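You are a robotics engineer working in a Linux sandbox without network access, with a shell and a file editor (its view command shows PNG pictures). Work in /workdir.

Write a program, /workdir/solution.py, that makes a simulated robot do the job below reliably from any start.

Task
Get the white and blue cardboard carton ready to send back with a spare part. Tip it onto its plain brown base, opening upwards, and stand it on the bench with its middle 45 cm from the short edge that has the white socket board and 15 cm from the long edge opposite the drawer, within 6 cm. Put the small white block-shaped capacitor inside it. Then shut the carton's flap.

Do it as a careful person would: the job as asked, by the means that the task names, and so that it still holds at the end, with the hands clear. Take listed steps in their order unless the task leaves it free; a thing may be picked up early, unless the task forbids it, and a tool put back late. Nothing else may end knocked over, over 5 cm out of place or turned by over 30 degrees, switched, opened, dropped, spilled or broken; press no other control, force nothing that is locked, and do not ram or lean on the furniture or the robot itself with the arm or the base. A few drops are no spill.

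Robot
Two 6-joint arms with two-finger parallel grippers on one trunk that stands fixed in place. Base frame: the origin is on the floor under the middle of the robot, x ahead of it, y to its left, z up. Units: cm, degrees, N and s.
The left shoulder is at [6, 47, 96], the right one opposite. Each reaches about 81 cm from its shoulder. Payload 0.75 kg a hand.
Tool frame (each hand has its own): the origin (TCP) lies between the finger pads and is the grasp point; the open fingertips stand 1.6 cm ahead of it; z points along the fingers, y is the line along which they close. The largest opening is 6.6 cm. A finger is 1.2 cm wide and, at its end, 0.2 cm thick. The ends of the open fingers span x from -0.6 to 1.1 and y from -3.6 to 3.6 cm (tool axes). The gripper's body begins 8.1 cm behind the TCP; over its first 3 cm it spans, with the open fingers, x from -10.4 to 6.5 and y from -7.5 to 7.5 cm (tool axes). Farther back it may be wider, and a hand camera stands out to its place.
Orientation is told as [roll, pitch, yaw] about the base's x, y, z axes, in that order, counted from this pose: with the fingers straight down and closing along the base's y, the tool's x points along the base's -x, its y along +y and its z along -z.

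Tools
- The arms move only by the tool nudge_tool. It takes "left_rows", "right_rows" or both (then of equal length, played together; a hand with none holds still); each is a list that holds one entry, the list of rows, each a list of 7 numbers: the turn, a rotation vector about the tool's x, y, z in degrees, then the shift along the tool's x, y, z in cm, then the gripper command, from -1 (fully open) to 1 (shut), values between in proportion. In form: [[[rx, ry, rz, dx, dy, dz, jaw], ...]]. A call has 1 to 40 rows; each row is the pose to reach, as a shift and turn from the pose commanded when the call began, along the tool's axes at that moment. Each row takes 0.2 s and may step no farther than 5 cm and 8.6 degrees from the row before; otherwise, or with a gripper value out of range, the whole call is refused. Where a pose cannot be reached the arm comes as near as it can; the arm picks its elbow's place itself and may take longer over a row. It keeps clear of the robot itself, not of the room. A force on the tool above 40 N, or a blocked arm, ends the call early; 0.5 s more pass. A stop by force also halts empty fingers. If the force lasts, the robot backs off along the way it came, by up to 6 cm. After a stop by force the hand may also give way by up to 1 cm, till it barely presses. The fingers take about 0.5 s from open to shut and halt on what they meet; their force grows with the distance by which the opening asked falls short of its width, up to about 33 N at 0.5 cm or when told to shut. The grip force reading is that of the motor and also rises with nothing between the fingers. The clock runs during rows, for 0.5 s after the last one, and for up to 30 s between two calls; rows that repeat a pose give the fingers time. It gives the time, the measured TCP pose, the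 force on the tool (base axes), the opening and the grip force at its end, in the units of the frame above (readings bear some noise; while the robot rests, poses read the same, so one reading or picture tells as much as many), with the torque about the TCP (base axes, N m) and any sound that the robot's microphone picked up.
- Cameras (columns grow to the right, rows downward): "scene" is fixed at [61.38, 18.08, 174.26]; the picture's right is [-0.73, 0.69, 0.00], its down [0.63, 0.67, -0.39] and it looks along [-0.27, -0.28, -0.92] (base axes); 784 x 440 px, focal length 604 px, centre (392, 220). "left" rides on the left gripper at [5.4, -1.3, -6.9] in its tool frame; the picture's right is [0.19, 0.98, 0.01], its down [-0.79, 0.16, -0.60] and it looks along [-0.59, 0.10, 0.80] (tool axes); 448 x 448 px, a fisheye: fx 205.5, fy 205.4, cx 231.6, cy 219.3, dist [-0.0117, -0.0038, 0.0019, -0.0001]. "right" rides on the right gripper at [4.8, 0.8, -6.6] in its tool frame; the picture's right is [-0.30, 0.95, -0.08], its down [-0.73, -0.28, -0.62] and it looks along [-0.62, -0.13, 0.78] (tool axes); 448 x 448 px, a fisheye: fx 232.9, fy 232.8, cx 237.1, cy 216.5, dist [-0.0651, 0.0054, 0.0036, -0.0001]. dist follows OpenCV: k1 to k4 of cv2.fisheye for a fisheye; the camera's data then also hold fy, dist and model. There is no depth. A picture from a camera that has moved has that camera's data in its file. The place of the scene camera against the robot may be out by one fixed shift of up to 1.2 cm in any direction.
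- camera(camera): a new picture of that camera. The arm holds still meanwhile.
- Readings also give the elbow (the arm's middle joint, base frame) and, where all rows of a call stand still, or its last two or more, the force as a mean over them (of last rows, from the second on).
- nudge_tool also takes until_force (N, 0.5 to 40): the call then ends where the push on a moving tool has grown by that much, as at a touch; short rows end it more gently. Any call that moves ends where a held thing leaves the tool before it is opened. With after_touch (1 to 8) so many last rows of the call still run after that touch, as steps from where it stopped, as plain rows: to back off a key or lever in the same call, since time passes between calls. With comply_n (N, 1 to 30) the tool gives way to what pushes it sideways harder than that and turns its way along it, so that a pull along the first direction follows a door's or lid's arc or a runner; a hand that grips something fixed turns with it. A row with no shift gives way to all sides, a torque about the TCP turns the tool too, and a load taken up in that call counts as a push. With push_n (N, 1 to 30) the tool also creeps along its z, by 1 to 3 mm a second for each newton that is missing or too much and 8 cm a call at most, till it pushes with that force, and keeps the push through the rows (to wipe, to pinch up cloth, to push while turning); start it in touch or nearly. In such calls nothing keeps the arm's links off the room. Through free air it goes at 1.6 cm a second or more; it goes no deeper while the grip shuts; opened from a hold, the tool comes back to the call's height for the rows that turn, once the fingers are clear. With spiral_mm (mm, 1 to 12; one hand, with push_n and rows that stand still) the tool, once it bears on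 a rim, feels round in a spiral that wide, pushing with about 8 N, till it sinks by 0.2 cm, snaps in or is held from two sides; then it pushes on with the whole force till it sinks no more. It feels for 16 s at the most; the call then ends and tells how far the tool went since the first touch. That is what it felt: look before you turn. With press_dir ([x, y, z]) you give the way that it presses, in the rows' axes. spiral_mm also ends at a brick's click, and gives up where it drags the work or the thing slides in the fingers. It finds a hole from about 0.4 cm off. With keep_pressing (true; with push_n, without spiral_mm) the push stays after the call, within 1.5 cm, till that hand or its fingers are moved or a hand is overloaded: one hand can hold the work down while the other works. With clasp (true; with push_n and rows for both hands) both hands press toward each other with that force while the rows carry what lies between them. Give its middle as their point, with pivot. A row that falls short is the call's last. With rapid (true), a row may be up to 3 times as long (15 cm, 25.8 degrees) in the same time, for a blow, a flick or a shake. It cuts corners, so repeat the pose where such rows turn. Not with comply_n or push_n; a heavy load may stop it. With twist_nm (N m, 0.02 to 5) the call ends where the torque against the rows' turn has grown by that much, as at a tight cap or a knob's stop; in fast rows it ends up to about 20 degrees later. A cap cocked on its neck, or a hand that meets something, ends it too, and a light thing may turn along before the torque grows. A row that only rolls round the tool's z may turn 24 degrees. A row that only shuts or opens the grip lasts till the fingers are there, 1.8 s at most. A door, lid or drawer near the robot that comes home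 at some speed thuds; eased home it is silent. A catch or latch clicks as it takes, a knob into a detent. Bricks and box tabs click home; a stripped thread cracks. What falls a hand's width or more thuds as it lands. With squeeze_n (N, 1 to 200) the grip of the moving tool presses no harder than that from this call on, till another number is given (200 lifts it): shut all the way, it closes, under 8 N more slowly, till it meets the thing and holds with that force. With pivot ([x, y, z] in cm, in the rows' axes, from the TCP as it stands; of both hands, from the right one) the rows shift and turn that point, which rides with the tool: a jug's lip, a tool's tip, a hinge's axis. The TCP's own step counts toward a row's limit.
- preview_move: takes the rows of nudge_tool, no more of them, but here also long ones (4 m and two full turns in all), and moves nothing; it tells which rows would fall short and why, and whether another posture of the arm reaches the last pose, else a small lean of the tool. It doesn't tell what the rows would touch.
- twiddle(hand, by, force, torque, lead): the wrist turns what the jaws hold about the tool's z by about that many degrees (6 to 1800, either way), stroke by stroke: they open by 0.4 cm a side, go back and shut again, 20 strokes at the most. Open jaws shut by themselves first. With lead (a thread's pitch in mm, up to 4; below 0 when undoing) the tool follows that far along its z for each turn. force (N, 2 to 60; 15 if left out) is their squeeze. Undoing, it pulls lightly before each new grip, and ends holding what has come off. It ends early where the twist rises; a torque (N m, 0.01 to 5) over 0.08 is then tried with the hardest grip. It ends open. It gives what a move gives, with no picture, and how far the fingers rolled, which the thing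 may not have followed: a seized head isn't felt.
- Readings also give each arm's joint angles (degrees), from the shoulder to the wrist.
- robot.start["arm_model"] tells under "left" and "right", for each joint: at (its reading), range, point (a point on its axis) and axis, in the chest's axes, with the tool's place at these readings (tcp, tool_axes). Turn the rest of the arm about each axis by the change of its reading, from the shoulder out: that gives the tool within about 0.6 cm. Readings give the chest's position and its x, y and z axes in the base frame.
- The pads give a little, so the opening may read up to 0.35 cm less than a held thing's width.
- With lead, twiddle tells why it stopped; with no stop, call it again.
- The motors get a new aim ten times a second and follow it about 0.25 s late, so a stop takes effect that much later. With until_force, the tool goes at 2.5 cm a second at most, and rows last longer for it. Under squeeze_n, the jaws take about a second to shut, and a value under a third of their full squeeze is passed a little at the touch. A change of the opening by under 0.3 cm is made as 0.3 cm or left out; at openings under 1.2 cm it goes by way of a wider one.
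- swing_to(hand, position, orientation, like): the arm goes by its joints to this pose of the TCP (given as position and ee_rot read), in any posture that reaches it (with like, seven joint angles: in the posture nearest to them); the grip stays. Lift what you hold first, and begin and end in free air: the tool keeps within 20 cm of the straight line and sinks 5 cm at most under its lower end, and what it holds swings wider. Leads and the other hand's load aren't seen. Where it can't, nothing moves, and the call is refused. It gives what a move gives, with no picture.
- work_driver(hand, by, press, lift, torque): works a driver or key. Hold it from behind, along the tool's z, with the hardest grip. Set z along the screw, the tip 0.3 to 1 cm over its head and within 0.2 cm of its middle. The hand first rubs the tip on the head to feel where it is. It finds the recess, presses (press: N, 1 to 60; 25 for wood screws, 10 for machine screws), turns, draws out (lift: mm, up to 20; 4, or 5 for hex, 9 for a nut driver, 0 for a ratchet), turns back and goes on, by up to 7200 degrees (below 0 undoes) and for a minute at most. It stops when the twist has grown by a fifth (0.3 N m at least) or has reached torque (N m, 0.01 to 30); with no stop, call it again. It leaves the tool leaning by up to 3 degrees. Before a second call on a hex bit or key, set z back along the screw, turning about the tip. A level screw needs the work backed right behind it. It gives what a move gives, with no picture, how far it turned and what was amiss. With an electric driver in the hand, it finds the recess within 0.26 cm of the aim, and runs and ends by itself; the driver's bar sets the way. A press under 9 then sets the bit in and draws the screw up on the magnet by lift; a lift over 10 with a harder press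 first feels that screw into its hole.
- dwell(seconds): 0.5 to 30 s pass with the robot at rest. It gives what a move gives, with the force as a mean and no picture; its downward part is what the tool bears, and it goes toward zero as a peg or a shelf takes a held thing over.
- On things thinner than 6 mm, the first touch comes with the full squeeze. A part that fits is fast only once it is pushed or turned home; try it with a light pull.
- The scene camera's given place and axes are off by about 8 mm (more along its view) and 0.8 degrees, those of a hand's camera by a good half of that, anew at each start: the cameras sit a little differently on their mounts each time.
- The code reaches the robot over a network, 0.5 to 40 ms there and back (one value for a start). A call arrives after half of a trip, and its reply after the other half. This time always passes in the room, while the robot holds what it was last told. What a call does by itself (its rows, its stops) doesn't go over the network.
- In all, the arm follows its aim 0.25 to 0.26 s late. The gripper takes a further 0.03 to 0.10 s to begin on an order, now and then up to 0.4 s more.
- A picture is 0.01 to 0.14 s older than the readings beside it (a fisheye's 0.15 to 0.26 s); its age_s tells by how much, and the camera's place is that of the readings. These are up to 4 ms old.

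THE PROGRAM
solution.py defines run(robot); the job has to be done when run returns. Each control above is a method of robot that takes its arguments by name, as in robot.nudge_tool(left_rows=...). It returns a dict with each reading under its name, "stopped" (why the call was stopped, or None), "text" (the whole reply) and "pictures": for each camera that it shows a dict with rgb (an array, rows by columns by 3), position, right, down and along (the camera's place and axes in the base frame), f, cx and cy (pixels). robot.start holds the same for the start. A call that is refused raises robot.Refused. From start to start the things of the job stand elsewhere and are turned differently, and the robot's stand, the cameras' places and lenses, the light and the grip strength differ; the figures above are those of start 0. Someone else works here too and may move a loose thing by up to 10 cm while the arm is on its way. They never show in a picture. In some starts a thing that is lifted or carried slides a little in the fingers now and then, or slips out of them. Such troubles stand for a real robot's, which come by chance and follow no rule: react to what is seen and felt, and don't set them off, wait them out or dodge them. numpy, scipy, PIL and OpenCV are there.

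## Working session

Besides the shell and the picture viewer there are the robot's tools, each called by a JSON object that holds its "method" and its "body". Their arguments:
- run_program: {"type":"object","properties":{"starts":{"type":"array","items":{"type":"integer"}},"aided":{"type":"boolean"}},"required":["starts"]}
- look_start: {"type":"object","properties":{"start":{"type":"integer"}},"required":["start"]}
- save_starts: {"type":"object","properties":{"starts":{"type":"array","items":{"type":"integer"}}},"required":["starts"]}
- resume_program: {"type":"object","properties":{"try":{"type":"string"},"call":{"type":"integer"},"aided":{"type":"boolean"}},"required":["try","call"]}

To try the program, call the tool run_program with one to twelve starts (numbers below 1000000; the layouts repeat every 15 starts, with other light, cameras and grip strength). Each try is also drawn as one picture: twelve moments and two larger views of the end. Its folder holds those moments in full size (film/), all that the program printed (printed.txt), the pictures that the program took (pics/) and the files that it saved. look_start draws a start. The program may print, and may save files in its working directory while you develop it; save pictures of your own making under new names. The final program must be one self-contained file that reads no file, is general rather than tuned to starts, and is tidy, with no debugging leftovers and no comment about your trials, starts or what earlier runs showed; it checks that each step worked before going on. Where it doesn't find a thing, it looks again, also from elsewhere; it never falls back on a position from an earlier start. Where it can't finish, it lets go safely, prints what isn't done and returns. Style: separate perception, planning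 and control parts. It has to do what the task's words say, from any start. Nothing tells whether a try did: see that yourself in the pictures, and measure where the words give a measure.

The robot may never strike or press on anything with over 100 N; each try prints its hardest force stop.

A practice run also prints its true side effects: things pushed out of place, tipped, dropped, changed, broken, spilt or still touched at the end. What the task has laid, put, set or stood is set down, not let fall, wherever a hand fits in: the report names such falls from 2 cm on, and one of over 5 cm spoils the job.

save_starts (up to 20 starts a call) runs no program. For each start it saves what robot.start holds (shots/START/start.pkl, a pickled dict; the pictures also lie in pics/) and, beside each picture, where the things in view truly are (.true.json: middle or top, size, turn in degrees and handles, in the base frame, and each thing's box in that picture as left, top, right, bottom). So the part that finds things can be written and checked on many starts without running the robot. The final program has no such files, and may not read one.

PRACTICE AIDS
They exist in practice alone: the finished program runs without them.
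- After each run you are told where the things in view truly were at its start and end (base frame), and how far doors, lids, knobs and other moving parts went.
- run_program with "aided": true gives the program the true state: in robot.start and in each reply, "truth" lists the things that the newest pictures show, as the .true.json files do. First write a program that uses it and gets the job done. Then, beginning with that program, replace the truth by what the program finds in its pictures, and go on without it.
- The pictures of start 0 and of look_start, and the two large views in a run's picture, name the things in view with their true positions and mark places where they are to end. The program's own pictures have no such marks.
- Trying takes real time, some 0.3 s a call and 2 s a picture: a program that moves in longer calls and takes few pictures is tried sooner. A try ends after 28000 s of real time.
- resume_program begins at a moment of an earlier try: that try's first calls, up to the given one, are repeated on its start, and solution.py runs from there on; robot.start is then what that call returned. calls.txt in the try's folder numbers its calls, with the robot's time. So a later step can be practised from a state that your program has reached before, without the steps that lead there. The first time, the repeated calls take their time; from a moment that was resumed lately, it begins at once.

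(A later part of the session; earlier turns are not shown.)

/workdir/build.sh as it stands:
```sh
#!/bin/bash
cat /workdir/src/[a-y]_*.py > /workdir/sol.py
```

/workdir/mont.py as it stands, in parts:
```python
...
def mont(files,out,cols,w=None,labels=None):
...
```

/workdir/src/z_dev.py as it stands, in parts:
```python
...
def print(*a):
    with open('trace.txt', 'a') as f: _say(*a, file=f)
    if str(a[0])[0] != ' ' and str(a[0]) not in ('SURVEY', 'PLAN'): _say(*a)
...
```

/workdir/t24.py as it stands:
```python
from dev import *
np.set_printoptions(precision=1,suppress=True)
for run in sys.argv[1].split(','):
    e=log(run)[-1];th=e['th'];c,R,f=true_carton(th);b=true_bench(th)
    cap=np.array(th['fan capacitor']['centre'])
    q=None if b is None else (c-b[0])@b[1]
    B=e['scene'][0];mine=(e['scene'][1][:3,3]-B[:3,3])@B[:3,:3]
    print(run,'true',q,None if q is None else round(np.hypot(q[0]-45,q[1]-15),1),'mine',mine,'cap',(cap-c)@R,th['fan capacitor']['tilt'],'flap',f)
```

```bash
cd /workdir && sed -n 76,110p runs/036_start1000/calls.txt | tr '\n' ';'; echo; cat mont.py; python - <<'E'
from mont import mont
import cv2
d='runs/036_start1000/pics/'
n=['076_scene','081_left','084_left','107_scene']
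import inspect
print(inspect.signature(mont))
E
cat src/z_dev.py; cat src/z_extra.txt; cat mk.sh tr.sh sumr.sh
```

```text
76 118.4 s nudge_tool;77 119.5 s nudge_tool;78 120.6 s nudge_tool;79 121.5 s nudge_tool;80 122.4 s nudge_tool;81 123.4 s nudge_tool;82 124.5 s nudge_tool;83 125.4 s nudge_tool;84 126.3 s nudge_tool;85 127.2 s nudge_tool;86 128.5 s nudge_tool;87 130.2 s nudge_tool;88 133.0 s nudge_tool;89 134.3 s nudge_tool;90 138.8 s nudge_tool;91 139.7 s nudge_tool;92 139.7 s camera;93 150.3 s nudge_tool;94 152.0 s nudge_tool;95 153.3 s nudge_tool;96 153.3 s camera;97 153.5 s camera;98 159.9 s nudge_tool;99 159.9 s camera;100 160.1 s camera;101 167.2 s nudge_tool;102 167.2 s camera;103 167.3 s camera;104 173.9 s nudge_tool;105 173.9 s camera;106 174.1 s camera;107 182.1 s nudge_tool;108 184.8 s nudge_tool;109 184.8 s camera;110 195.2 s nudge_tool;
import sys,cv2,numpy as np
def mont(files,out,cols,w=None,labels=None):
    ims=[cv2.imread(f) if isinstance(f,str) else f for f in files]
    if w: ims=[cv2.resize(i,(w,int(i.shape[0]*w/i.shape[1])),interpolation=cv2.INTER_AREA if w<i.shape[1] else cv2.INTER_CUBIC) for i in ims]
    H=max(i.shape[0] for i in ims);W=max(i.shape[1] for i in ims)
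    rows=(len(ims)+cols-1)//cols
    o=np.zeros((rows*H,cols*W,3),np.uint8)
    for k,i in enumerate(ims):
        i=i.copy()
        if labels: cv2.putText(i,str(labels[k]),(5,20),0,0.6,(0,255,255),2)
        o[k//cols*H:k//cols*H+i.shape[0],k%cols*W:k%cols*W+i.shape[1]]=i
    cv2.imwrite(out,o)
if __name__=='__main__':
    mont(sys.argv[4:],sys.argv[1],int(sys.argv[2]),int(sys.argv[3]) or None,[f.split('/')[-1][:-4] for f in sys.argv[4:]])
(files, out, cols, w=None, labels=None)


# ---- development wrapper ----
import pickle as _pickle, sys as _sys, time as _time, os as _os, traceback as _tb
_sys.path.insert(0, '/workdir')
import dev as _dev
np.set_printoptions(precision=1, suppress=True, linewidth=220)
_LOG = []; _TH = {}; _Q = []
_say = print
def print(*a):
    with open('trace.txt', 'a') as f: _say(*a, file=f)
    if str(a[0])[0] != ' ' and str(a[0]) not in ('SURVEY', 'PLAN'): _say(*a)
def _true():
    if 'torch carton' in _TH and 'carton flap' in _TH:
        c, R, f = _dev.true_carton(_TH); return Carton(_dev.T(c, R), f)
class _Spy:
    def __init__(s, r):
        s.r = r; s.Refused = r.Refused; s.start = dict(r.start); s.n = 0
        if 'arm_model' not in s.start or 'left' not in s.start.get('pictures', {}):
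            s.start.update(r.dwell(seconds=.5)); s.start['arm_model'] = _dev.load(0)[0]['arm_model']
            s.start['pictures'] = {c: r.camera(camera=c)['pictures'][c] for c in ('left', 'right', 'scene')}
        _TH.update(_dev.things(s.start.get('truth', [])))
    def dwell(s, **k):
        s.n += 1; return s.r.dwell(**k)
    def camera(s, **k):
        s.n += 1; r = s.r.camera(**k); _TH.update(_dev.things(r.get('truth', []))); s.pic = r['pictures'][k['camera']]; return r
    def nudge_tool(s, **k):
        s.n += 1; l = s.r.nudge_tool(**k); d = 'left' if 'left_rows' in k else 'right'
        arm = _JOB.arms[d]; R = np.array(k[d + '_rows'][0]); _Q.append((s.n, d, arm.model.solve(arm.command @ shift(R[:, 3:6]) @ turn(R[:, :3]))[0], arm.model.posture(l), l['stopped']))
        who = [f.name for f in _tb.extract_stack() if not f.name.startswith('_') and f.name not in ('nudge_tool', 'w')][-2:]
        print(' ', s.n, '.'.join(who), d[0], len(k[d + '_rows'][0]), 't', l['time_s'], np.array(l[d + '_position']), 'F', np.round(l[d + '_force']), 'w', l[d + '_width'], 'g', l[d + '_grip_force'], (l['stopped'] or '').replace('the force on the tool changed by as much as was asked', 'TOUCH').split('; the comm')[0],
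              *[x for x in l['text'].split('\n') if not x.startswith(('left_', 'right_', 'chest', 'time_s', 'truth', 'stopped in', 'right joints', 'left joints'))])
        return l
def _wrap(owner, name, after):
    f = owner[name] if isinstance(owner, dict) else getattr(owner, name)
    def w(*a, **k):
        r = f(*a, **k); after(r, *a); return r
    owner.__setitem__(name, w) if isinstance(owner, dict) else setattr(owner, name, w)
def _cart(k):
    if k is None: return 'NONE'
    t = _true(); o = f'{k.centre} tilt {k.tilt:.1f} flap {k.flap:.1f}'
    if t is not None:
        a, b = difference(t.pose, k.pose); o += f' | true low {t.corners[:8, 2].min():.1f} tilt {t.tilt:.1f} flap {t.flap} err {a}{b}'
    return o
def _logview(v, eyes, arm=None, *a):
    arm = arm if isinstance(arm, Arm) else None; _AG.clear()
    _LOG.append(dict(pic=eyes.robot.pic, pose=v.pose.copy(), blind=v.blind > .1, th=dict(_TH), n=eyes.robot.n, who=[f.name for f in _tb.extract_stack()][-8:],
                     side=arm and arm.side, read=arm and arm.read_pose, tool=arm and arm.pose, opening=arm and arm.opening,
                     scene=_JOB.scene and (_JOB.scene.bench, _JOB.scene.carton.pose, _JOB.scene.carton.flap, _JOB.scene.capacitor)))
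_wrap(Eyes, 'scene_view', _logview); _wrap(Eyes, 'hand_view', _logview)
_AG = []
_wrap(globals(), 'agreement', lambda r, *a: _AG.append(r))
def _refit(r, e, arm, exp, *a):
    r = r[0]
    _LOG[-1]['expected'] = (exp.pose, exp.flap); _LOG[-1]['fit'] = r and (r.pose, r.flap, arm.pose)
    print('  refit', len(_LOG) - 1, np.round(np.array(_AG[-3:]).ravel() * 100), _cart(r), 'mis', *arm.model.misreading)
_wrap(Eyes, '_refit', _refit)
_wrap(Job, 'survey', lambda r, j: (sc := j.scene) and print('SURVEY', len(_LOG) - 1, _cart(sc.carton), 'bench %.1f miss %.1f' % (sc.height, sc.miss), 'cup', sc.clutter.cup, 'filled', sc.filled))
_wrap(globals(), 'affordable', lambda r, p, deed: print('PLAN', deed, p.model.side, '%.1f' % p.cost, 'z', p.path[-1][:3, 2]))
_wrap(globals(), 'plan_drop', lambda r, *a: print('  drop %.1f' % r.cost))
exec(open('/workdir/src/z_extra.txt').read())
_init = Job.__init__
def _jinit(s, r):
    global _JOB; _JOB = s; _init(s, r)
Job.__init__ = _jinit
_run = run
def run(robot):
    t = _time.time()
    try: _run(_Spy(robot))
    finally:
        _pickle.dump(_LOG, open('log.pkl', 'wb')); _pickle.dump(_Q, open('q.pkl', 'wb')); print('real', round(_time.time() - t))
def _cap(tag):
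    def f(r, *a):
        c = _TH.get('fan capacitor'); e = ''
        if c and _true() is not None:
            e = f"err {origin(r.pose) - c['centre'] - _JOB.scene.carton.centre + _true().centre} yaw {(np.degrees(np.arctan2(r.pose[1, 0], r.pose[0, 0])) - c['yaw'] + 180) % 360 - 180:.0f} tilt {c['tilt']}"
        print('  ' + tag, len(_LOG) - 1, '%.2f' % r.score, r.legible, origin(r.pose), r.pose[2, :3], e)
    return f
_wrap(globals(), 'find_capacitor', _cap('cap')); _wrap(globals(), 'gauge_capacitor', _cap('gauge'))
_wrap(globals(), 'shows_filling', lambda r, *a: print('  pale %.1f' % r))
_wrap(globals(), 'find_bench', lambda r, v, n: print('  bench', len(v), None if r is None else (origin(r), round(socket_board_share(v, r), 2))))
Job.MOST_STEPS = 12
#!/bin/bash
cd /workdir; ./build.sh; cat sol.py src/z_dev.py > solution.py; python -c "import solution"
#!/bin/bash
# usage: tr.sh 018_16 from to [all]
f=runs/${1/_/_start}/trace.txt
if [ -z "$4" ]; then grep -vE '^ +[0-9]+ ' $f; else cat $f; fi | sed -E 's/ +/ /g; s/\[ /\[/g; s/ \]/\]/g' | cut -c1-200 | sed -n "${2:-1},${3:-200}p"
#!/bin/bash
# usage: sumr.sh 029
R=$(ls -d runs/$1_* | sed 's/runs\///; s/start//' | tr '\n' ',' | sed 's/,$//')
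python t24.py $R | sed -E 's/ +/ /g' | while read l; do r=${l%% *}; echo "$l" '|' $(grep -E '^PLAN' runs/${r/_/_start}/trace.txt | grep -v look | sed -E 's/^PLAN ([a-z]+) .* (l|r)(eft|ight) ([0-9.]+) z.*/\1 \2\4/' | awk '{v=substr($2,2)+0; if ($1=="carry"||v>2.5) print}'); done
```

```bash
cd /workdir && cp solution.py safe_036.py && sed -n 62,92p runs/036_start1000/calls.txt | tr '\n' ';'; d=runs/036_start1000/pics; python - <<'E'
from mont import mont
import cv2
d='runs/036_start1000/pics/'
ims=[cv2.imread(d+n+'.png') for n in ['076_scene','081_left','084_left']]
ims[0]=cv2.resize(ims[0][150:374,460:684],(448,448))
mont(ims,'v/a.png',3)
E
```

```text
62 89.4 s nudge_tool;63 91.5 s nudge_tool;64 92.6 s nudge_tool;65 96.7 s nudge_tool;66 96.7 s camera;67 106.7 s nudge_tool;68 108.2 s nudge_tool;69 109.5 s nudge_tool;70 109.5 s camera;71 112.5 s nudge_tool;72 112.5 s camera;73 114.6 s nudge_tool;74 116.1 s nudge_tool;75 117.2 s nudge_tool;76 118.4 s nudge_tool;77 119.5 s nudge_tool;78 120.6 s nudge_tool;79 121.5 s nudge_tool;80 122.4 s nudge_tool;81 123.4 s nudge_tool;82 124.5 s nudge_tool;83 125.4 s nudge_tool;84 126.3 s nudge_tool;85 127.2 s nudge_tool;86 128.5 s nudge_tool;87 130.2 s nudge_tool;88 133.0 s nudge_tool;89 134.3 s nudge_tool;90 138.8 s nudge_tool;91 139.7 s nudge_tool;92 139.7 s camera;
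```

View /workdir/v/a.png

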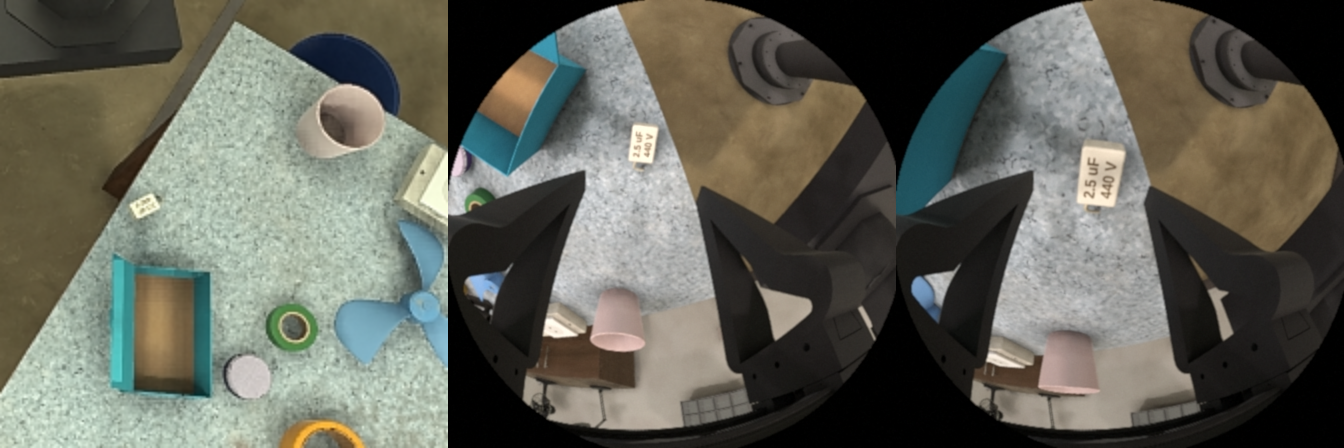

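```bash
cd /workdir && ls runs/036_start1008/pics | grep png | sed -n 24,60p | tr '\n' ' '; echo; sed -n 70,125p runs/036_start1008/calls.txt | sed 's/nudge_tool/n/; s/camera/c/' | tr '\n' ';'
```

```text
068_right.png 094_scene.png 098_right.png 101_right.png 106_right.png 109_scene.png 110_scene.png 114_scene.png 115_right.png 121_scene.png 122_left.png 128_scene.png 129_right.png 136_right.png 141_right.png 144_scene.png 147_scene.png 148_right.png 154_scene.png 155_left.png 161_scene.png 162_right.png 169_scene.png 170_right.png 173_scene.png 176_right.png 181_right.png 184_scene.png 188_scene.png 189_right.png 193_scene.png 194_right.png 196_scene.png 197_right.png 203_scene.png 204_scene.png 208_scene.png 
70 122.1 s n;71 123.7 s n;72 126.2 s n;73 127.5 s n;74 132.4 s n;75 136.2 s n;76 137.4 s n;77 137.4 s c;78 147.2 s n;79 148.6 s n;80 148.6 s c;81 151.1 s n;82 153.4 s n;83 153.4 s c;84 156.3 s n;85 158.8 s n;86 160.1 s n;87 160.2 s c;88 165.6 s n;89 165.7 s c;90 169.5 s c;91 177.5 s n;92 179.4 s n;93 179.5 s c;94 179.7 s c;95 188.7 s n;96 189.7 s n;97 194.3 s n;98 196.1 s n;99 196.1 s c;100 196.3 s c;101 205.5 s n;102 206.5 s n;103 211.4 s n;104 215.7 s n;105 215.7 s c;106 215.9 s c;107 221.4 s n;108 225.5 s n;109 229.2 s n;110 230.8 s n;111 232.3 s n;112 232.3 s c;113 237.7 s n;114 241.0 s n;115 242.4 s n;116 242.4 s c;117 248.2 s n;118 251.1 s n;119 251.2 s c;120 258.9 s n;121 260.8 s n;122 260.8 s c;123 261.0 s c;124 269.7 s n;125 270.7 s n;
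```

View /workdir/runs/036_start1008/film.png

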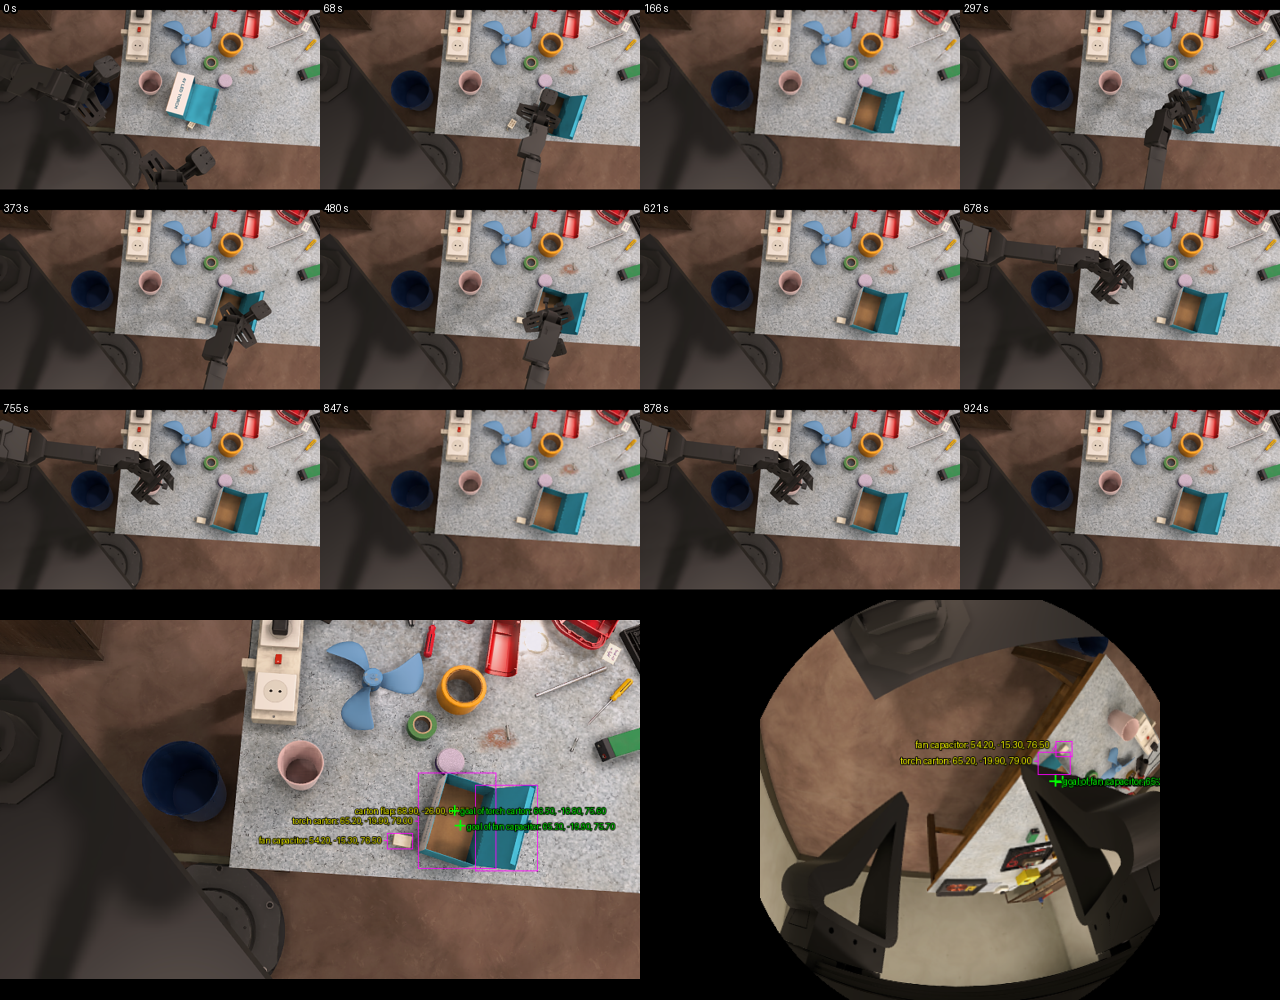

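```bash
cd /workdir && python - <<'E'
from mont import mont
import cv2
d='runs/036_start1008/pics/'
N=['068_right','098_right','101_right','106_right','115_right','136_right','141_right','176_right']
mont([d+n+'.png' for n in N],'v/a.png',4,400,N)
E
cat dev.py | head -60; cat show.py
```

```text
import pickle,json,glob,sys
import numpy as np,cv2
def load(s):
    st=pickle.load(open(f'/workdir/shots/{s}/start.pkl','rb'))
    th={}
    for c in ('scene','left','right'):
        for t in json.load(open(f'/workdir/shots/{s}/pics/000_{c}.true.json'))['things']:
            th.setdefault(t['name']+('_top' if 'top' in t else ''),t)
    return st,th
def things(l):
    return {t['name']+('_top' if 'top' in t else ''):t for t in l}
def true_carton(th):
    c=np.array(th['torch carton']['centre']); f=th['carton flap']
    ax=np.array(f['axis']); ax/=np.linalg.norm(ax)
    p=np.array(f['pivot'])-c; p-=ax*(p@ax); p/=np.linalg.norm(p)
    # local x: hinge->front, z up, y = z cross x ; axis=-y
    y=-ax; q=np.cross(y,p)
    pl=np.array([-5.0,0,3.5]);pl/=np.linalg.norm(pl); ql=np.cross([0,1,0],pl)
    R=np.c_[p,y,q]@np.c_[pl,[0,1,0],ql].T
    return c,R,f['now']
def true_bench(th):
    b=th.get('bench back strip_top')
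    if b is None: return None
    a=np.radians(b['yaw']+180); u=np.array([np.cos(a),np.sin(a),0]); v=np.array([-u[1],u[0],0])
    return np.array(b['top'])-68*u-12.3*v,np.c_[u,v,[0,0,1]]
def proj(p,X):
    d=(X-p['position'])@np.c_[p['right'],p['down'],p['along']]
    if p.get('model')=='fisheye':
        r=np.hypot(d[...,0],d[...,1]); t=np.arctan2(r,d[...,2]); k=p['dist']
        td=t*(1+k[0]*t**2+k[1]*t**4+k[2]*t**6+k[3]*t**8)
        return np.stack([p['cx']+p['f']*td*d[...,0]/r,p['cy']+p['fy']*td*d[...,1]/r],-1)
    return np.stack([p['cx']+p['f']*d[...,0]/d[...,2],p['cy']+p['f']*d[...,1]/d[...,2]],-1)
def draw_carton(S,view,carton,im,col=(0,0,255),k=1):
    pts=S.edge_points(carton);_,d=carton.trace(view.eye,S.unit(pts-view.eye))
    for q in view.project(pts[d>S.norm(pts-view.eye)-.2]): cv2.circle(im,tuple(np.round((q+.5)*k-.5).astype(int).tolist()),1 if k>1 else 0,col,-1)
def crop_carton(S,view,carton,size=256,span=32):
    k=3;im=cv2.resize(np.clip(view.colour[...,::-1]*180,0,255).astype(np.uint8),None,fx=k,fy=k,interpolation=cv2.INTER_CUBIC)
    draw_carton(S,view,carton,im,k=k)
    w=int(span*k*view.focal[0]/S.norm(carton.centre-view.eye))
    return cv2.resize(cv2.getRectSubPix(im,(w,w),tuple(map(float,view.project(carton.corners.mean(0))*k))),(size,size),interpolation=cv2.INTER_AREA)
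def T(c,R):
    M=np.eye(4);M[:3,:3]=R;M[:3,3]=c;return M
def read_pose(l,side):
    from scipy.spatial.transform import Rotation as Rot
    return T(l[side+'_position'],Rot.from_euler('xyz',l[side+'_ee_rot'],degrees=True).as_matrix()@np.diag([-1,1,-1]))
def shown(view,k=1):
    return cv2.resize(np.clip(view.colour[...,::-1]*180*(1-.5*view.blind[...,None])+view.blind[...,None]*[40,0,40],0,255).astype(np.uint8),None,fx=k,fy=k,interpolation=cv2.INTER_CUBIC)
def models(S,st):
    return {side:S.ArmModel(side,np.array([6,47 if side=='left' else -47,96.]),S.inverse(read_pose(st,side))@S.camera_pose(st['pictures'][side])) for side in('left','right')}
def scene_view(S,st,focus=None):
    v=S.View(st['pictures']['scene'],focus)
    for side,m in models(S,st).items():
        b,r=m.hand_balls(6.6);a,ra=m.arm_balls(m.posture(st))
        v.hide_behind(np.r_[S.apply(read_pose(st,side),b),a],np.r_[r,ra],2.)
    return v
_logs={}
def log(run):
    if run not in _logs:
        _logs.clear();_logs[run]=pickle.load(open(glob.glob(f'/workdir/runs/{run.replace("_","_start") if "start" not in run else run}/log.pkl')[0],'rb'))
    return _logs[run]
from dev import *
import sol as S
from mont import mont
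ims=[];lab=[]
for a in sys.argv[1:]:
    run,ks=a.split(':');L=log(run)
    for k in ks.split(','):
        raw=k.endswith('r');k=int(k.rstrip('r'));e=L[k];v=log_view(S,e);lab.append(f'{run}:{k}')
        f=e.get('fit') or e.get('expected') or (L[min(k+1,len(L)-1)].get('fit')) or L[min(k+1,len(L)-1)]['scene'][1:3];c=S.Carton(*f[:2])
        if e['side'] and e.get('fit'): v.pose=f[2]@S.inverse(e['tool'])@v.pose
        if raw: ims.append(np.ascontiguousarray(e['pic']['rgb'][...,::-1]))
        elif e['side']: im=shown(v,2);draw_carton(S,v,c,im,k=2);ims.append(im)
        else: ims.append(crop_carton(S,v,c,448,40))
mont(ims,'v/a.png',min(4,len(ims)),380,lab)
```

View /workdir/v/a.png

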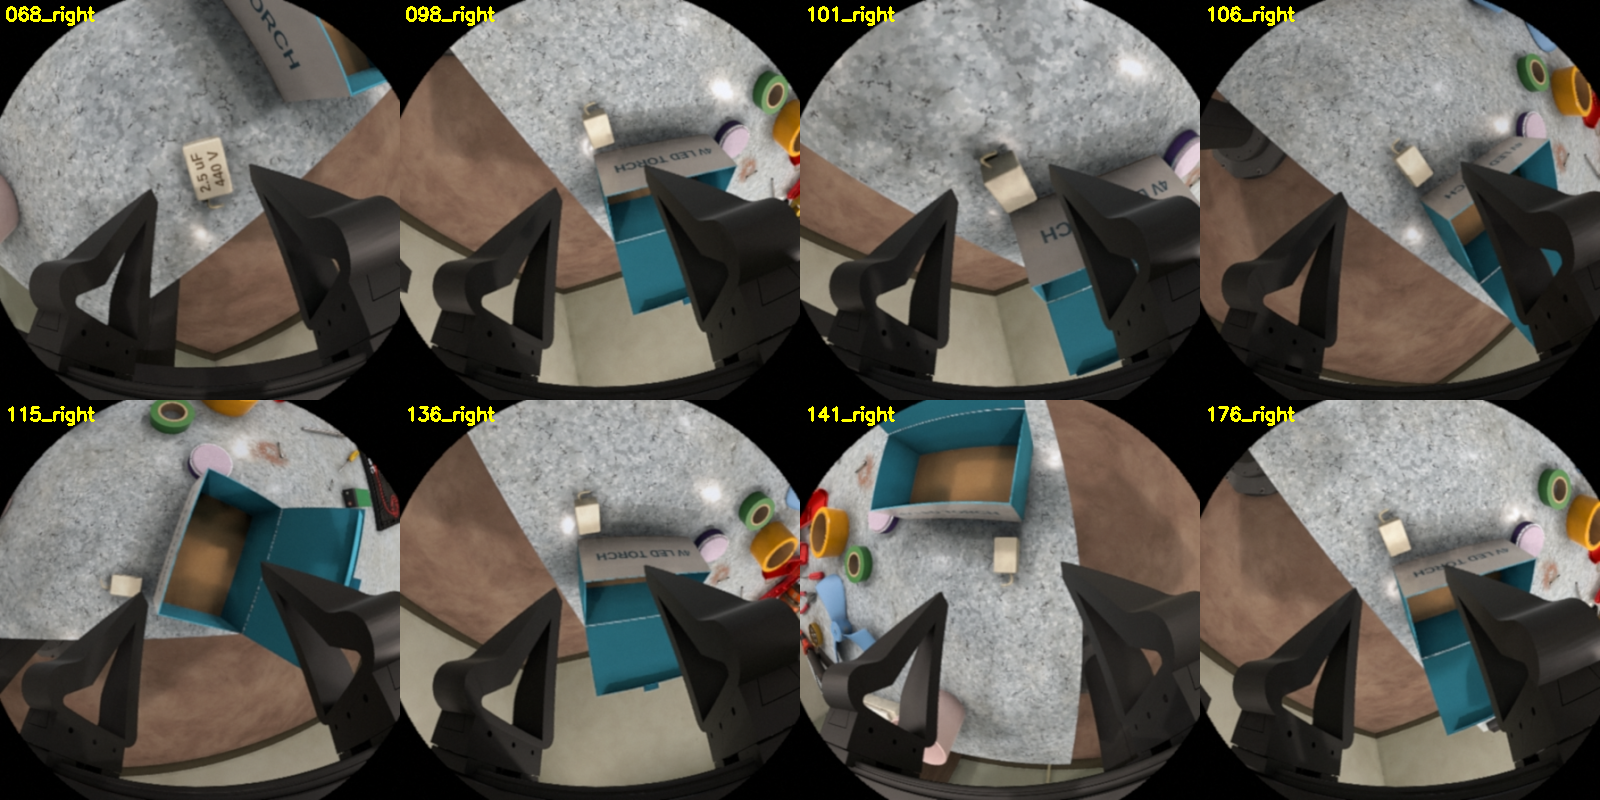

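```bash
cd /workdir && ./mk.sh && sed -i 's/^Job.MOST_STEPS = 12/Job.MOST_STEPS = 9/' solution.py && tail -n +61 dev.py
```

```text
def log_view(S,e):
    v=S.View(e['pic'],e['scene'] and np.r_[e['scene'][1][:2,3],e['scene'][0][2,3]],e['pose'].copy());v.blind=e['blind'].astype(np.float32);return v
def log_scene(S,run,k):
    L=log(run);e=L[k];n=L[min(k+1,len(L)-1)]['scene'];cl=S.Clutter(n[0]);c=S.Carton(*n[1:3])
    for j in range(2,k+1):
        if j==2 or ('survey' in L[j]['who'] and not L[j]['side']):
            v=log_view(S,L[j]);f=L[j].get('fit')
            if L[j]['side'] and f: v.pose=f[2]@S.inverse(L[j]['tool'])@v.pose
            cl.update(v,S.Carton(*L[min(j+1,len(L)-1)]['scene'][1:3]))
    ms=models(S,load(0)[0])
    for x in L[:k+1]:
        if x['side']:
            m=ms[x['side']];m.camera_mount=S.inverse(x['tool'])@x['pose']
            if x.get('fit'): m.misreading=S.difference(x['read'],x['fit'][2])
    return S.Scene(n[0],cl,c,n[3]),list(ms.values())
```

{"method": "run_program", "body": {"starts": [1000,1006,1008], "aided": true}}

```text
start 1000: the program ran to its end; ended at 256 s after 169 calls; force stops 0; side effects: none; picture: runs/037_start1000/film.png
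truly, at the start (base frame, cm): torch carton middle [35.7, 71.1, 79.3], turned 140.0 degrees; bench back strip top [71.2, 38.0, 75.9], turned 140.0 degrees; fan capacitor middle [37.8, 53.9, 76.8], turned -70.0 degrees; torch carton top [35.7, 71.1, 76.0], turned 140.0 degrees; carton flap middle [38.9, 68.5, 88.2], turned to 81.7 degrees (shut 0.0, open 150.0)
truly, at the end (base frame, cm): torch carton middle [54.5, 51.9, 79.3], turned 80.0 degrees; bench back strip top [71.2, 38.0, 75.9], turned 140.0 degrees; carton flap middle [54.6, 52.4, 82.8], turned to -0.0 degrees (shut 0.0, open 150.0)
truly, parts that move: carton flap turns from 0 (shut) to 150 (open) degrees: 81.7 at the start, -0 to 121.7 on the way, -0 at the end; iron mains switch turns from -12 (shut) to 12 (open) degrees: -12 at the start, -12 to -12 on the way, -12 at the end
Setback: stopped in row 6 (left hand): the held thing left the tool; the commanded pose is now the measured one.
The carton stands packed and shut at its place.
real 264

start 1006: the program ran to its end; ended at 619 s after 247 calls; force stops 0; side effects: fan capacitor was let fall 4 cm into its place; picture: runs/037_start1006/film.png
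truly, at the start (base frame, cm): torch carton middle [46.1, 0.5, 81.6], turned 77.0 degrees; bench back strip top [45.6, -37.6, 76.6], turned 95.0 degrees; fan capacitor middle [31.4, 2.6, 77.5], turned -47.0 degrees; torch carton top [46.8, 3.7, 81.6], turned 78.0 degrees; carton flap middle [44.2, -8.3, 76.9], turned to 87.8 degrees (shut 0.0, open 150.0); plastic cup middle [46.6, 16.6, 81.1], turned 131.0 degrees
truly, at the end (base frame, cm): torch carton middle [45.9, -16.4, 80.0], turned 2.0 degrees; bench back strip top [45.6, -37.6, 76.6], turned 95.0 degrees; fan capacitor middle [40.3, 13.6, 77.5], turned -148.0 degrees; torch carton top [45.9, -16.4, 76.7], turned 2.0 degrees; carton flap middle [38.3, -16.6, 88.3], turned to 119.0 degrees (shut 0.0, open 150.0)
truly, parts that move: carton flap turns from 0 (shut) to 150 (open) degrees: 87.8 at the start, 87.8 to 119 on the way, 119 at the end; iron mains switch turns from -12 (shut) to 12 (open) degrees: -12 at the start, -12 to -12 on the way, -12 at the end
Setback: stopped in row 9 (right hand): the held thing left the tool; the commanded pose is now the measured one.
Setback: the capacitor is not where it was seen.
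Setback: the capacitor is not where it was seen.
Setback: the capacitor is not where it was seen.
Setback: the capacitor was not found.
Setback: the capacitor is not where it was seen.
Setback: the capacitor is not where it was seen.
Setback: the capacitor was not found.
Setback: the capacitor is not where it was seen.
Not done: the capacitor is not in the carton; the flap is not shut.
real 582

start 1008: the program ran to its end; ended at 242 s after 142 calls; force stops 0; side effects: none; picture: runs/037_start1008/film.png
truly, at the start (base frame, cm): torch carton middle [54.1, -3.6, 81.2], turned 123.0 degrees; bench back strip top [81.4, -34.5, 75.6], turned 136.0 degrees; fan capacitor middle [50.1, -14.8, 76.5], turned 17.0 degrees; torch carton top [52.4, -0.9, 80.5], turned 123.0 degrees; carton flap middle [59.3, -11.7, 78.4], turned to 86.4 degrees (shut 0.0, open 150.0); plastic cup middle [48.2, 8.4, 80.1], turned 79.0 degrees
truly, at the end (base frame, cm): torch carton middle [64.8, -20.0, 79.0], turned 121.0 degrees; bench back strip top [81.4, -34.5, 75.6], turned 136.0 degrees; fan capacitor middle [65.7, -22.0, 76.6], turned 126.0 degrees; torch carton top [64.8, -20.0, 75.7], turned 121.0 degrees; carton flap middle [64.6, -19.6, 82.5], turned to -0.0 degrees (shut 0.0, open 150.0)
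truly, parts that move: carton flap turns from 0 (shut) to 150 (open) degrees: 86.4 at the start, -0 to 115.8 on the way, -0 at the end; iron mains switch turns from -12 (shut) to 12 (open) degrees: -12 at the start, -12 to -12 on the way, -12 at the end
The carton stands packed and shut at its place.
real 253
```

```bash
cd /workdir && ls runs | tail -4; n=$(grep -n "left the tool" runs/037_start1006/trace.txt | tail -2 | head -1 | cut -d: -f1); ./tr.sh 037_1006 $((n-26)) $((n+40)) a
```

```text
036_start1011
037_start1000
037_start1006
037_start1008
PLAN take the capacitor right 0.2 z [-0.2 0. -1.]
 75 take_capacitor.glide r 7 t 137.4 [31.8 2.3 81.7] F [-12. -21. 2.] w 5.4 g 0.0 
 cap 27 1.54 True [32.1 1.6 78.6] [0. 0. 1.] err [1.1 0.5 -0.2] yaw -1 tilt 0
 gauge 27 1.67 True [32.1 1.6 78.6] [0. 0. 1.] err [1.1 0.5 -0.2] yaw 2 tilt 0
PLAN take the capacitor right 0.3 z [-0.2 0.1 -1.]
 77 take_capacitor.glide r 4 t 139.7 [31.7 2.9 81.4] F [14. 24. -5.] w 5.4 g 0.1 
 78 settle.glide r 3 t 140.8 [31.5 2.7 81.8] F [7. 12. -8.] w 5.4 g 0.0 
 79 touch.glide r 5 t 142.4 [31.6 2.9 80.] F [3. 5. 6.] w 5.4 g 0.2 
 80 touch.glide r 3 t 143.5 [31.6 2.9 79.8] F [3. 6. 6.] w 5.4 g 0.1 
 81 touch.glide r 3 t 144.6 [31.6 2.9 79.5] F [3. 5. 5.] w 5.4 g 0.1 
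 82 touch.glide r 3 t 145.7 [31.6 2.8 79.2] F [2. 7. 5.] w 5.4 g 0.1 
 83 touch.glide r 3 t 146.8 [31.6 2.8 78.8] F [3. 4. 5.] w 5.4 g 0.1 
 84 touch.glide r 3 t 148.0 [31.6 2.7 78.5] F [-8. -14. 6.] w 5.4 g 0.4 
 85 touch.glide r 3 t 149.1 [31.6 2.7 78.5] F [-7. -11. 8.] w 5.4 g 0.5 
 86 touch.glide r 3 t 150.2 [31.6 2.8 78.5] F [-2. -5. 13.] w 5.45 g 1.7 
 87 take_capacitor.ease_off r 2 t 151.1 [31.6 2.8 78.5] F [-5. -11. 9.] w 5.4 g 1.1 
 88 take_capacitor.ease_off r 2 t 152.0 [31.6 2.8 78.5] F [-14. -22. 5.] w 5.4 g 0.8 
 89 take_capacitor.ease_off r 2 t 152.9 [31.7 3. 78.5] F [6. 10. 1.] w 5.4 g 0.2 
 90 take_capacitor.ease_off r 2 t 153.9 [31.7 3. 78.5] F [9. 16. -2.] w 5.4 g 0.0 
 91 take_capacitor.ease_off r 2 t 154.8 [31.7 3. 78.5] F [0. 2. -2.] w 5.38 g 0.0 
 92 take_capacitor.ease_off r 2 t 155.7 [31.7 3. 78.5] F [9. 14. -4.] w 5.38 g 0.2 
 93 take_capacitor.ease_off r 2 t 156.6 [31.8 3. 78.7] F [7. 12. -8.] w 5.4 g 0.1 
 94 take_capacitor.grip r 3 t 158.1 [31.8 3. 78.8] F [7. 11. -1.] w 2.3 g 33.2 
 95 take_capacitor.glide r 6 t 159.8 [31.4 2.4 81.6] F [-1. -2. -10.] w 2.3 g 32.9 
 drop 0.1
PLAN reach into the carton right 0.1 z [-0.2 0.1 -1.]
 96 go.swing r 31 t 163.1 [35.9 7.8 83.2] F [3. 4. 1.] w 0.0 g 25.8 stopped in row 9 (right hand): the held thing left the tool
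Setback: stopped in row 9 (right hand): the held thing left the tool; the commanded pose is now the measured one.
 97 give_up_capacitor.grip r 3 t 164.4 [35.9 7.8 83.2] F [3. 5. 0.] w 1.99 g 0.0 
 98 go.swing r 22 t 169.4 [29.7 -40.2 116.8] F [11. 3. 9.] w 1.99 g 0.0 
 99 go.swing r 7 t 171.4 [18.9 -47.5 118.5] F [8. 1. 11.] w 1.99 g 0.1 
 cap 28 1.11 False [38.7 11.2 79.5] [-1. 0. 0.] err [-1.3 -1. 0.7] yaw 172 tilt 180
SURVEY 28 [45.6 -17.8 81.3] tilt 0.5 flap 120.0 | true low 76.5 tilt 0.0 flap 119.0 err [-0.3 0.4 0.8][-0.3 -1.4 1.3] bench 77.7 miss 1.0 cup [13. 19.] filled False
 drop 68.3
 drop 0.5
 drop 68.3
 drop 0.5
PLAN take the capacitor right 2.2 z [0.7 0.6 0.3]
 101 go.swing r 25 t 181.9 [39.4 0.9 98.9] F [-14. -16. -3.] w 1.99 g 0.0 
 102 go.swing r 6 t 183.6 [37.5 6.1 89.2] F [2. 5. 6.] w 1.99 g 0.1 
 103 take_capacitor.grip r 3 t 184.9 [37.5 6. 89.] F [3. 2. 5.] w 4.8 g 0.1 
 cap 29 0.87 False [39.6 12.7 78.6] [0. 0. -1.] err [-0.4 0.6 -0.2] yaw -176 tilt 180
 gauge 29 0.87 False [39.6 13.2 78.3] [0. 0. -1.] err [-0.4 1. -0.5] yaw 178 tilt 180
PLAN take a look right 0.1 z [0.6 0.3 -0.7]
 105 go.swing r 17 t 189.9 [33.4 7.2 86.4] F [-9. -20. 1.] w 4.8 g 0.1 
 106 go.swing r 14 t 193.3 [31.9 10.7 88.] F [-0. 0. 5.] w 4.8 g 0.1 
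 107 hover_over.grip r 3 t 194.4 [31.9 10.7 87.8] F [-0. -5. 5.] w 6.6 g 0.0 
 cap 30 0.95 False [39.8 11.7 79.5] [-1. 0. 0.] err [-0.2 -0.4 0.7] yaw -92 tilt 180
 gauge 30 0.97 False [40.1 11.9 79.2] [-1. 0. 0.] err [0.1 -0.3 0.4] yaw -89 tilt 180
Setback: the capacitor is not where it was seen.
 109 go.swing r 19 t 199.8 [39.7 -21.1 107.7] F [10. 13. 4.] w 6.6 g 0.1 
 110 go.swing r 17 t 203.7 [31.6 -42.4 115.5] F [11. 4. 10.] w 6.6 g 0.0 
 111 go.swing r 13 t 206.8 [18.8 -47.5 118.5] F [6. 0. 6.] w 6.6 g 0.0 
 cap 31 0.66 False [49.4 6.1 79.5] [-1. 0. 0.] err [9.4 -6.1 0.7] yaw -116 tilt 180
SURVEY 31 [45.6 -17.8 81.3] tilt 0.5 flap 120.0 | true low 76.5 tilt 0.0 flap 119.0 err [-0.3 0.4 0.8][-0.3 -1.4 1.3] bench 77.7 miss 1.0 cup [13. 19.] filled False
 drop 68.3
 drop 0.5
PLAN take a look right 0.1 z [0.2 -0.3 -0.9]
 113 go.swing r 19 t 214.9 [36. -35.4 111.] F [-11. -7. -9.] w 6.6 g 0.1 
 114 go.swing r 14 t 218.3 [45.5 -14.8 95.6] F [-16. -16. -4.] w 6.6 g 0.1 
 refit 33 [100. 43. 100. 85.] [45.6 -17.8 81.2] tilt 0.2 flap 120.6 | true low 76.5 tilt 0.0 flap 119.0 err [-0.2 0.1 0.7][-0.3 -1.4 1.2] mis [2.7 0.8 -3.9] [-0.3 -1.6 1.2]
 cap 33 0.82 False [36.1 -41.9 79.5] [-1. 0. 0.] err [-4. -54. 0.8] yaw 160 tilt 180
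 pale 0.0
PLAN take a look left 0.1 z [-0.1 -0.4 -0.9]
 117 go.swing r 19 t 226.4 [30.6 -41.5 115.8] F [12. 5. 10.] w 6.6 g 0.0 
 118 go.swing r 11 t 229.1 [19. -47.6 118.5] F [8. 1. 11.] w 6.6 g 0.1 
 119 go.swing l 23 t 234.4 [40.8 6. 96.5] F [-14. 14. -2.] w 6.6 g 0.1 
```

```bash
cd /workdir && n=$(grep -n "left the tool" runs/037_start1000/trace.txt | tail -2 | head -1 | cut -d: -f1); ./tr.sh 037_1000 $((n-18)) $((n+22)) a
```

```text
PLAN take the capacitor left 0.0 z [-0. 0. -1.]
 73 take_capacitor.glide l 7 t 115.0 [38.2 53. 81.5] F [3. -0. 8.] w 5.33 g 0.1 
 cap 27 1.81 True [37.6 53.3 76.6] [0. 0. 1.] err [0.4 -0.5 -0.] yaw -2 tilt 0
 gauge 27 1.88 True [37.5 53.3 76.3] [0. 0. 1.] err [0.3 -0.5 -0.3] yaw -2 tilt 0
PLAN take the capacitor left 0.0 z [-0. 0. -1.]
 75 take_capacitor.glide l 3 t 117.1 [38.1 53.1 81.] F [3. -0. 7.] w 5.33 g 0.1 
 76 touch.glide l 5 t 118.6 [38.2 53. 78.5] F [4. 2. 8.] w 5.33 g 0.0 
 77 touch.glide l 3 t 119.8 [38.2 53. 78.3] F [3. 0. 7.] w 5.33 g 0.1 
 78 touch.glide l 3 t 120.9 [38.1 53. 77.9] F [4. 1. 8.] w 5.33 g 0.0 
 79 touch.glide l 3 t 122.0 [38.2 53. 77.6] F [2. 1. 11.] w 5.35 g 0.7 
 80 touch.glide l 3 t 123.1 [38.2 53. 77.6] F [-2. -1. 19.] w 5.4 g 1.3 
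 81 take_capacitor.ease_off l 2 t 124.0 [38.2 53. 77.6] F [-3. -1. 16.] w 5.43 g 2.8 
 82 take_capacitor.ease_off l 2 t 124.9 [38.2 53. 77.6] F [1. 0. 15.] w 5.44 g 2.7 
 83 take_capacitor.ease_off l 2 t 125.8 [38.2 53. 77.6] F [4. 1. 5.] w 5.38 g 1.6 
 84 take_capacitor.ease_off l 2 t 126.8 [38.2 53. 77.6] F [7. 2. 2.] w 5.42 g 1.9 
 85 take_capacitor.ease_off l 2 t 127.7 [38.2 53. 77.6] F [9. 3. -4.] w 5.38 g 1.3 
 86 take_capacitor.ease_off l 2 t 128.6 [38.4 53.1 77.8] F [9. 2. -9.] w 5.33 g 0.1 
 87 take_capacitor.grip l 3 t 129.9 [38.5 53. 77.9] F [4. 2. -4.] w 2.33 g 26.0 
 88 take_capacitor.glide l 6 t 132.1 [38. 52.8 81.3] F [2. -1. -0.] w 0.0 g 18.9 stopped in row 6 (left hand): the held thing left the tool
Setback: stopped in row 6 (left hand): the held thing left the tool; the commanded pose is now the measured one.
 89 give_up_capacitor.grip l 3 t 133.4 [38. 52.9 81.3] F [6. 2. 1.] w 1.99 g 0.1 
 90 go.swing l 18 t 137.6 [21.7 46.9 117.] F [2. 2. -9.] w 1.99 g 0.0 
 91 go.swing l 2 t 138.6 [19.1 46.8 118.4] F [5. 2. -8.] w 1.99 g 0.0 
 cap 28 1.85 True [37.1 52.4 76.6] [0. 0. 1.] err [0.4 -0.8 -0.] yaw -1 tilt 0
SURVEY 28 [54.7 51.9 79.2] tilt 0.1 flap 122.7 | true low 75.8 tilt 0.1 flap 121.6 err [0.1 -0.1 -0.1][-0.6 -0.1 -0.1] bench 75.7 miss 2.1 cup [9. 17.8] filled False
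 drop 0.4
 drop 638.0
 drop 0.4
PLAN take the capacitor left 0.0 z [-0. 0. -1.]
 93 go.swing l 17 t 148.2 [35.7 51.2 97.2] F [1. -2. 7.] w 1.99 g 0.1 
 94 go.swing l 5 t 149.7 [37.8 52.1 89.9] F [2. -1. 8.] w 1.99 g 0.1 
 95 take_capacitor.grip l 3 t 151.0 [37.8 52.1 89.8] F [1. 0. 6.] w 5.4 g 0.1 
 cap 29 1.80 True [36.8 52.8 76.6] [0. 0. 1.] err [0.1 -0.4 -0.] yaw -1 tilt 0
 gauge 29 1.90 True [36.7 52.9 76.6] [0. 0. 1.] err [-0. -0.3 -0.] yaw -1 tilt 0
PLAN take the capacitor left 0.0 z [-0. 0. -1.]
 97 take_capacitor.glide l 7 t 153.9 [37.7 52.7 81.] F [3. -1. 7.] w 5.4 g 0.2 
 cap 30 1.90 True [36.9 52.8 76.6] [0. 0. 1.] err [0.2 -0.4 -0.] yaw -1 tilt 0
 gauge 30 1.89 True [36.9 52.7 76.6] [0. 0. 1.] err [0.2 -0.5 -0.] yaw -1 tilt 0
PLAN take the capacitor left 0.0 z [-0. 0. -1.]
 99 take_capacitor.glide l 3 t 155.9 [37.4 52.5 80.9] F [15. 3. -6.] w 5.4 g 0.1 
 100 touch.glide l 4 t 157.2 [37.5 52.4 78.7] F [2. 2. 7.] w 5.4 g 0.0 
```

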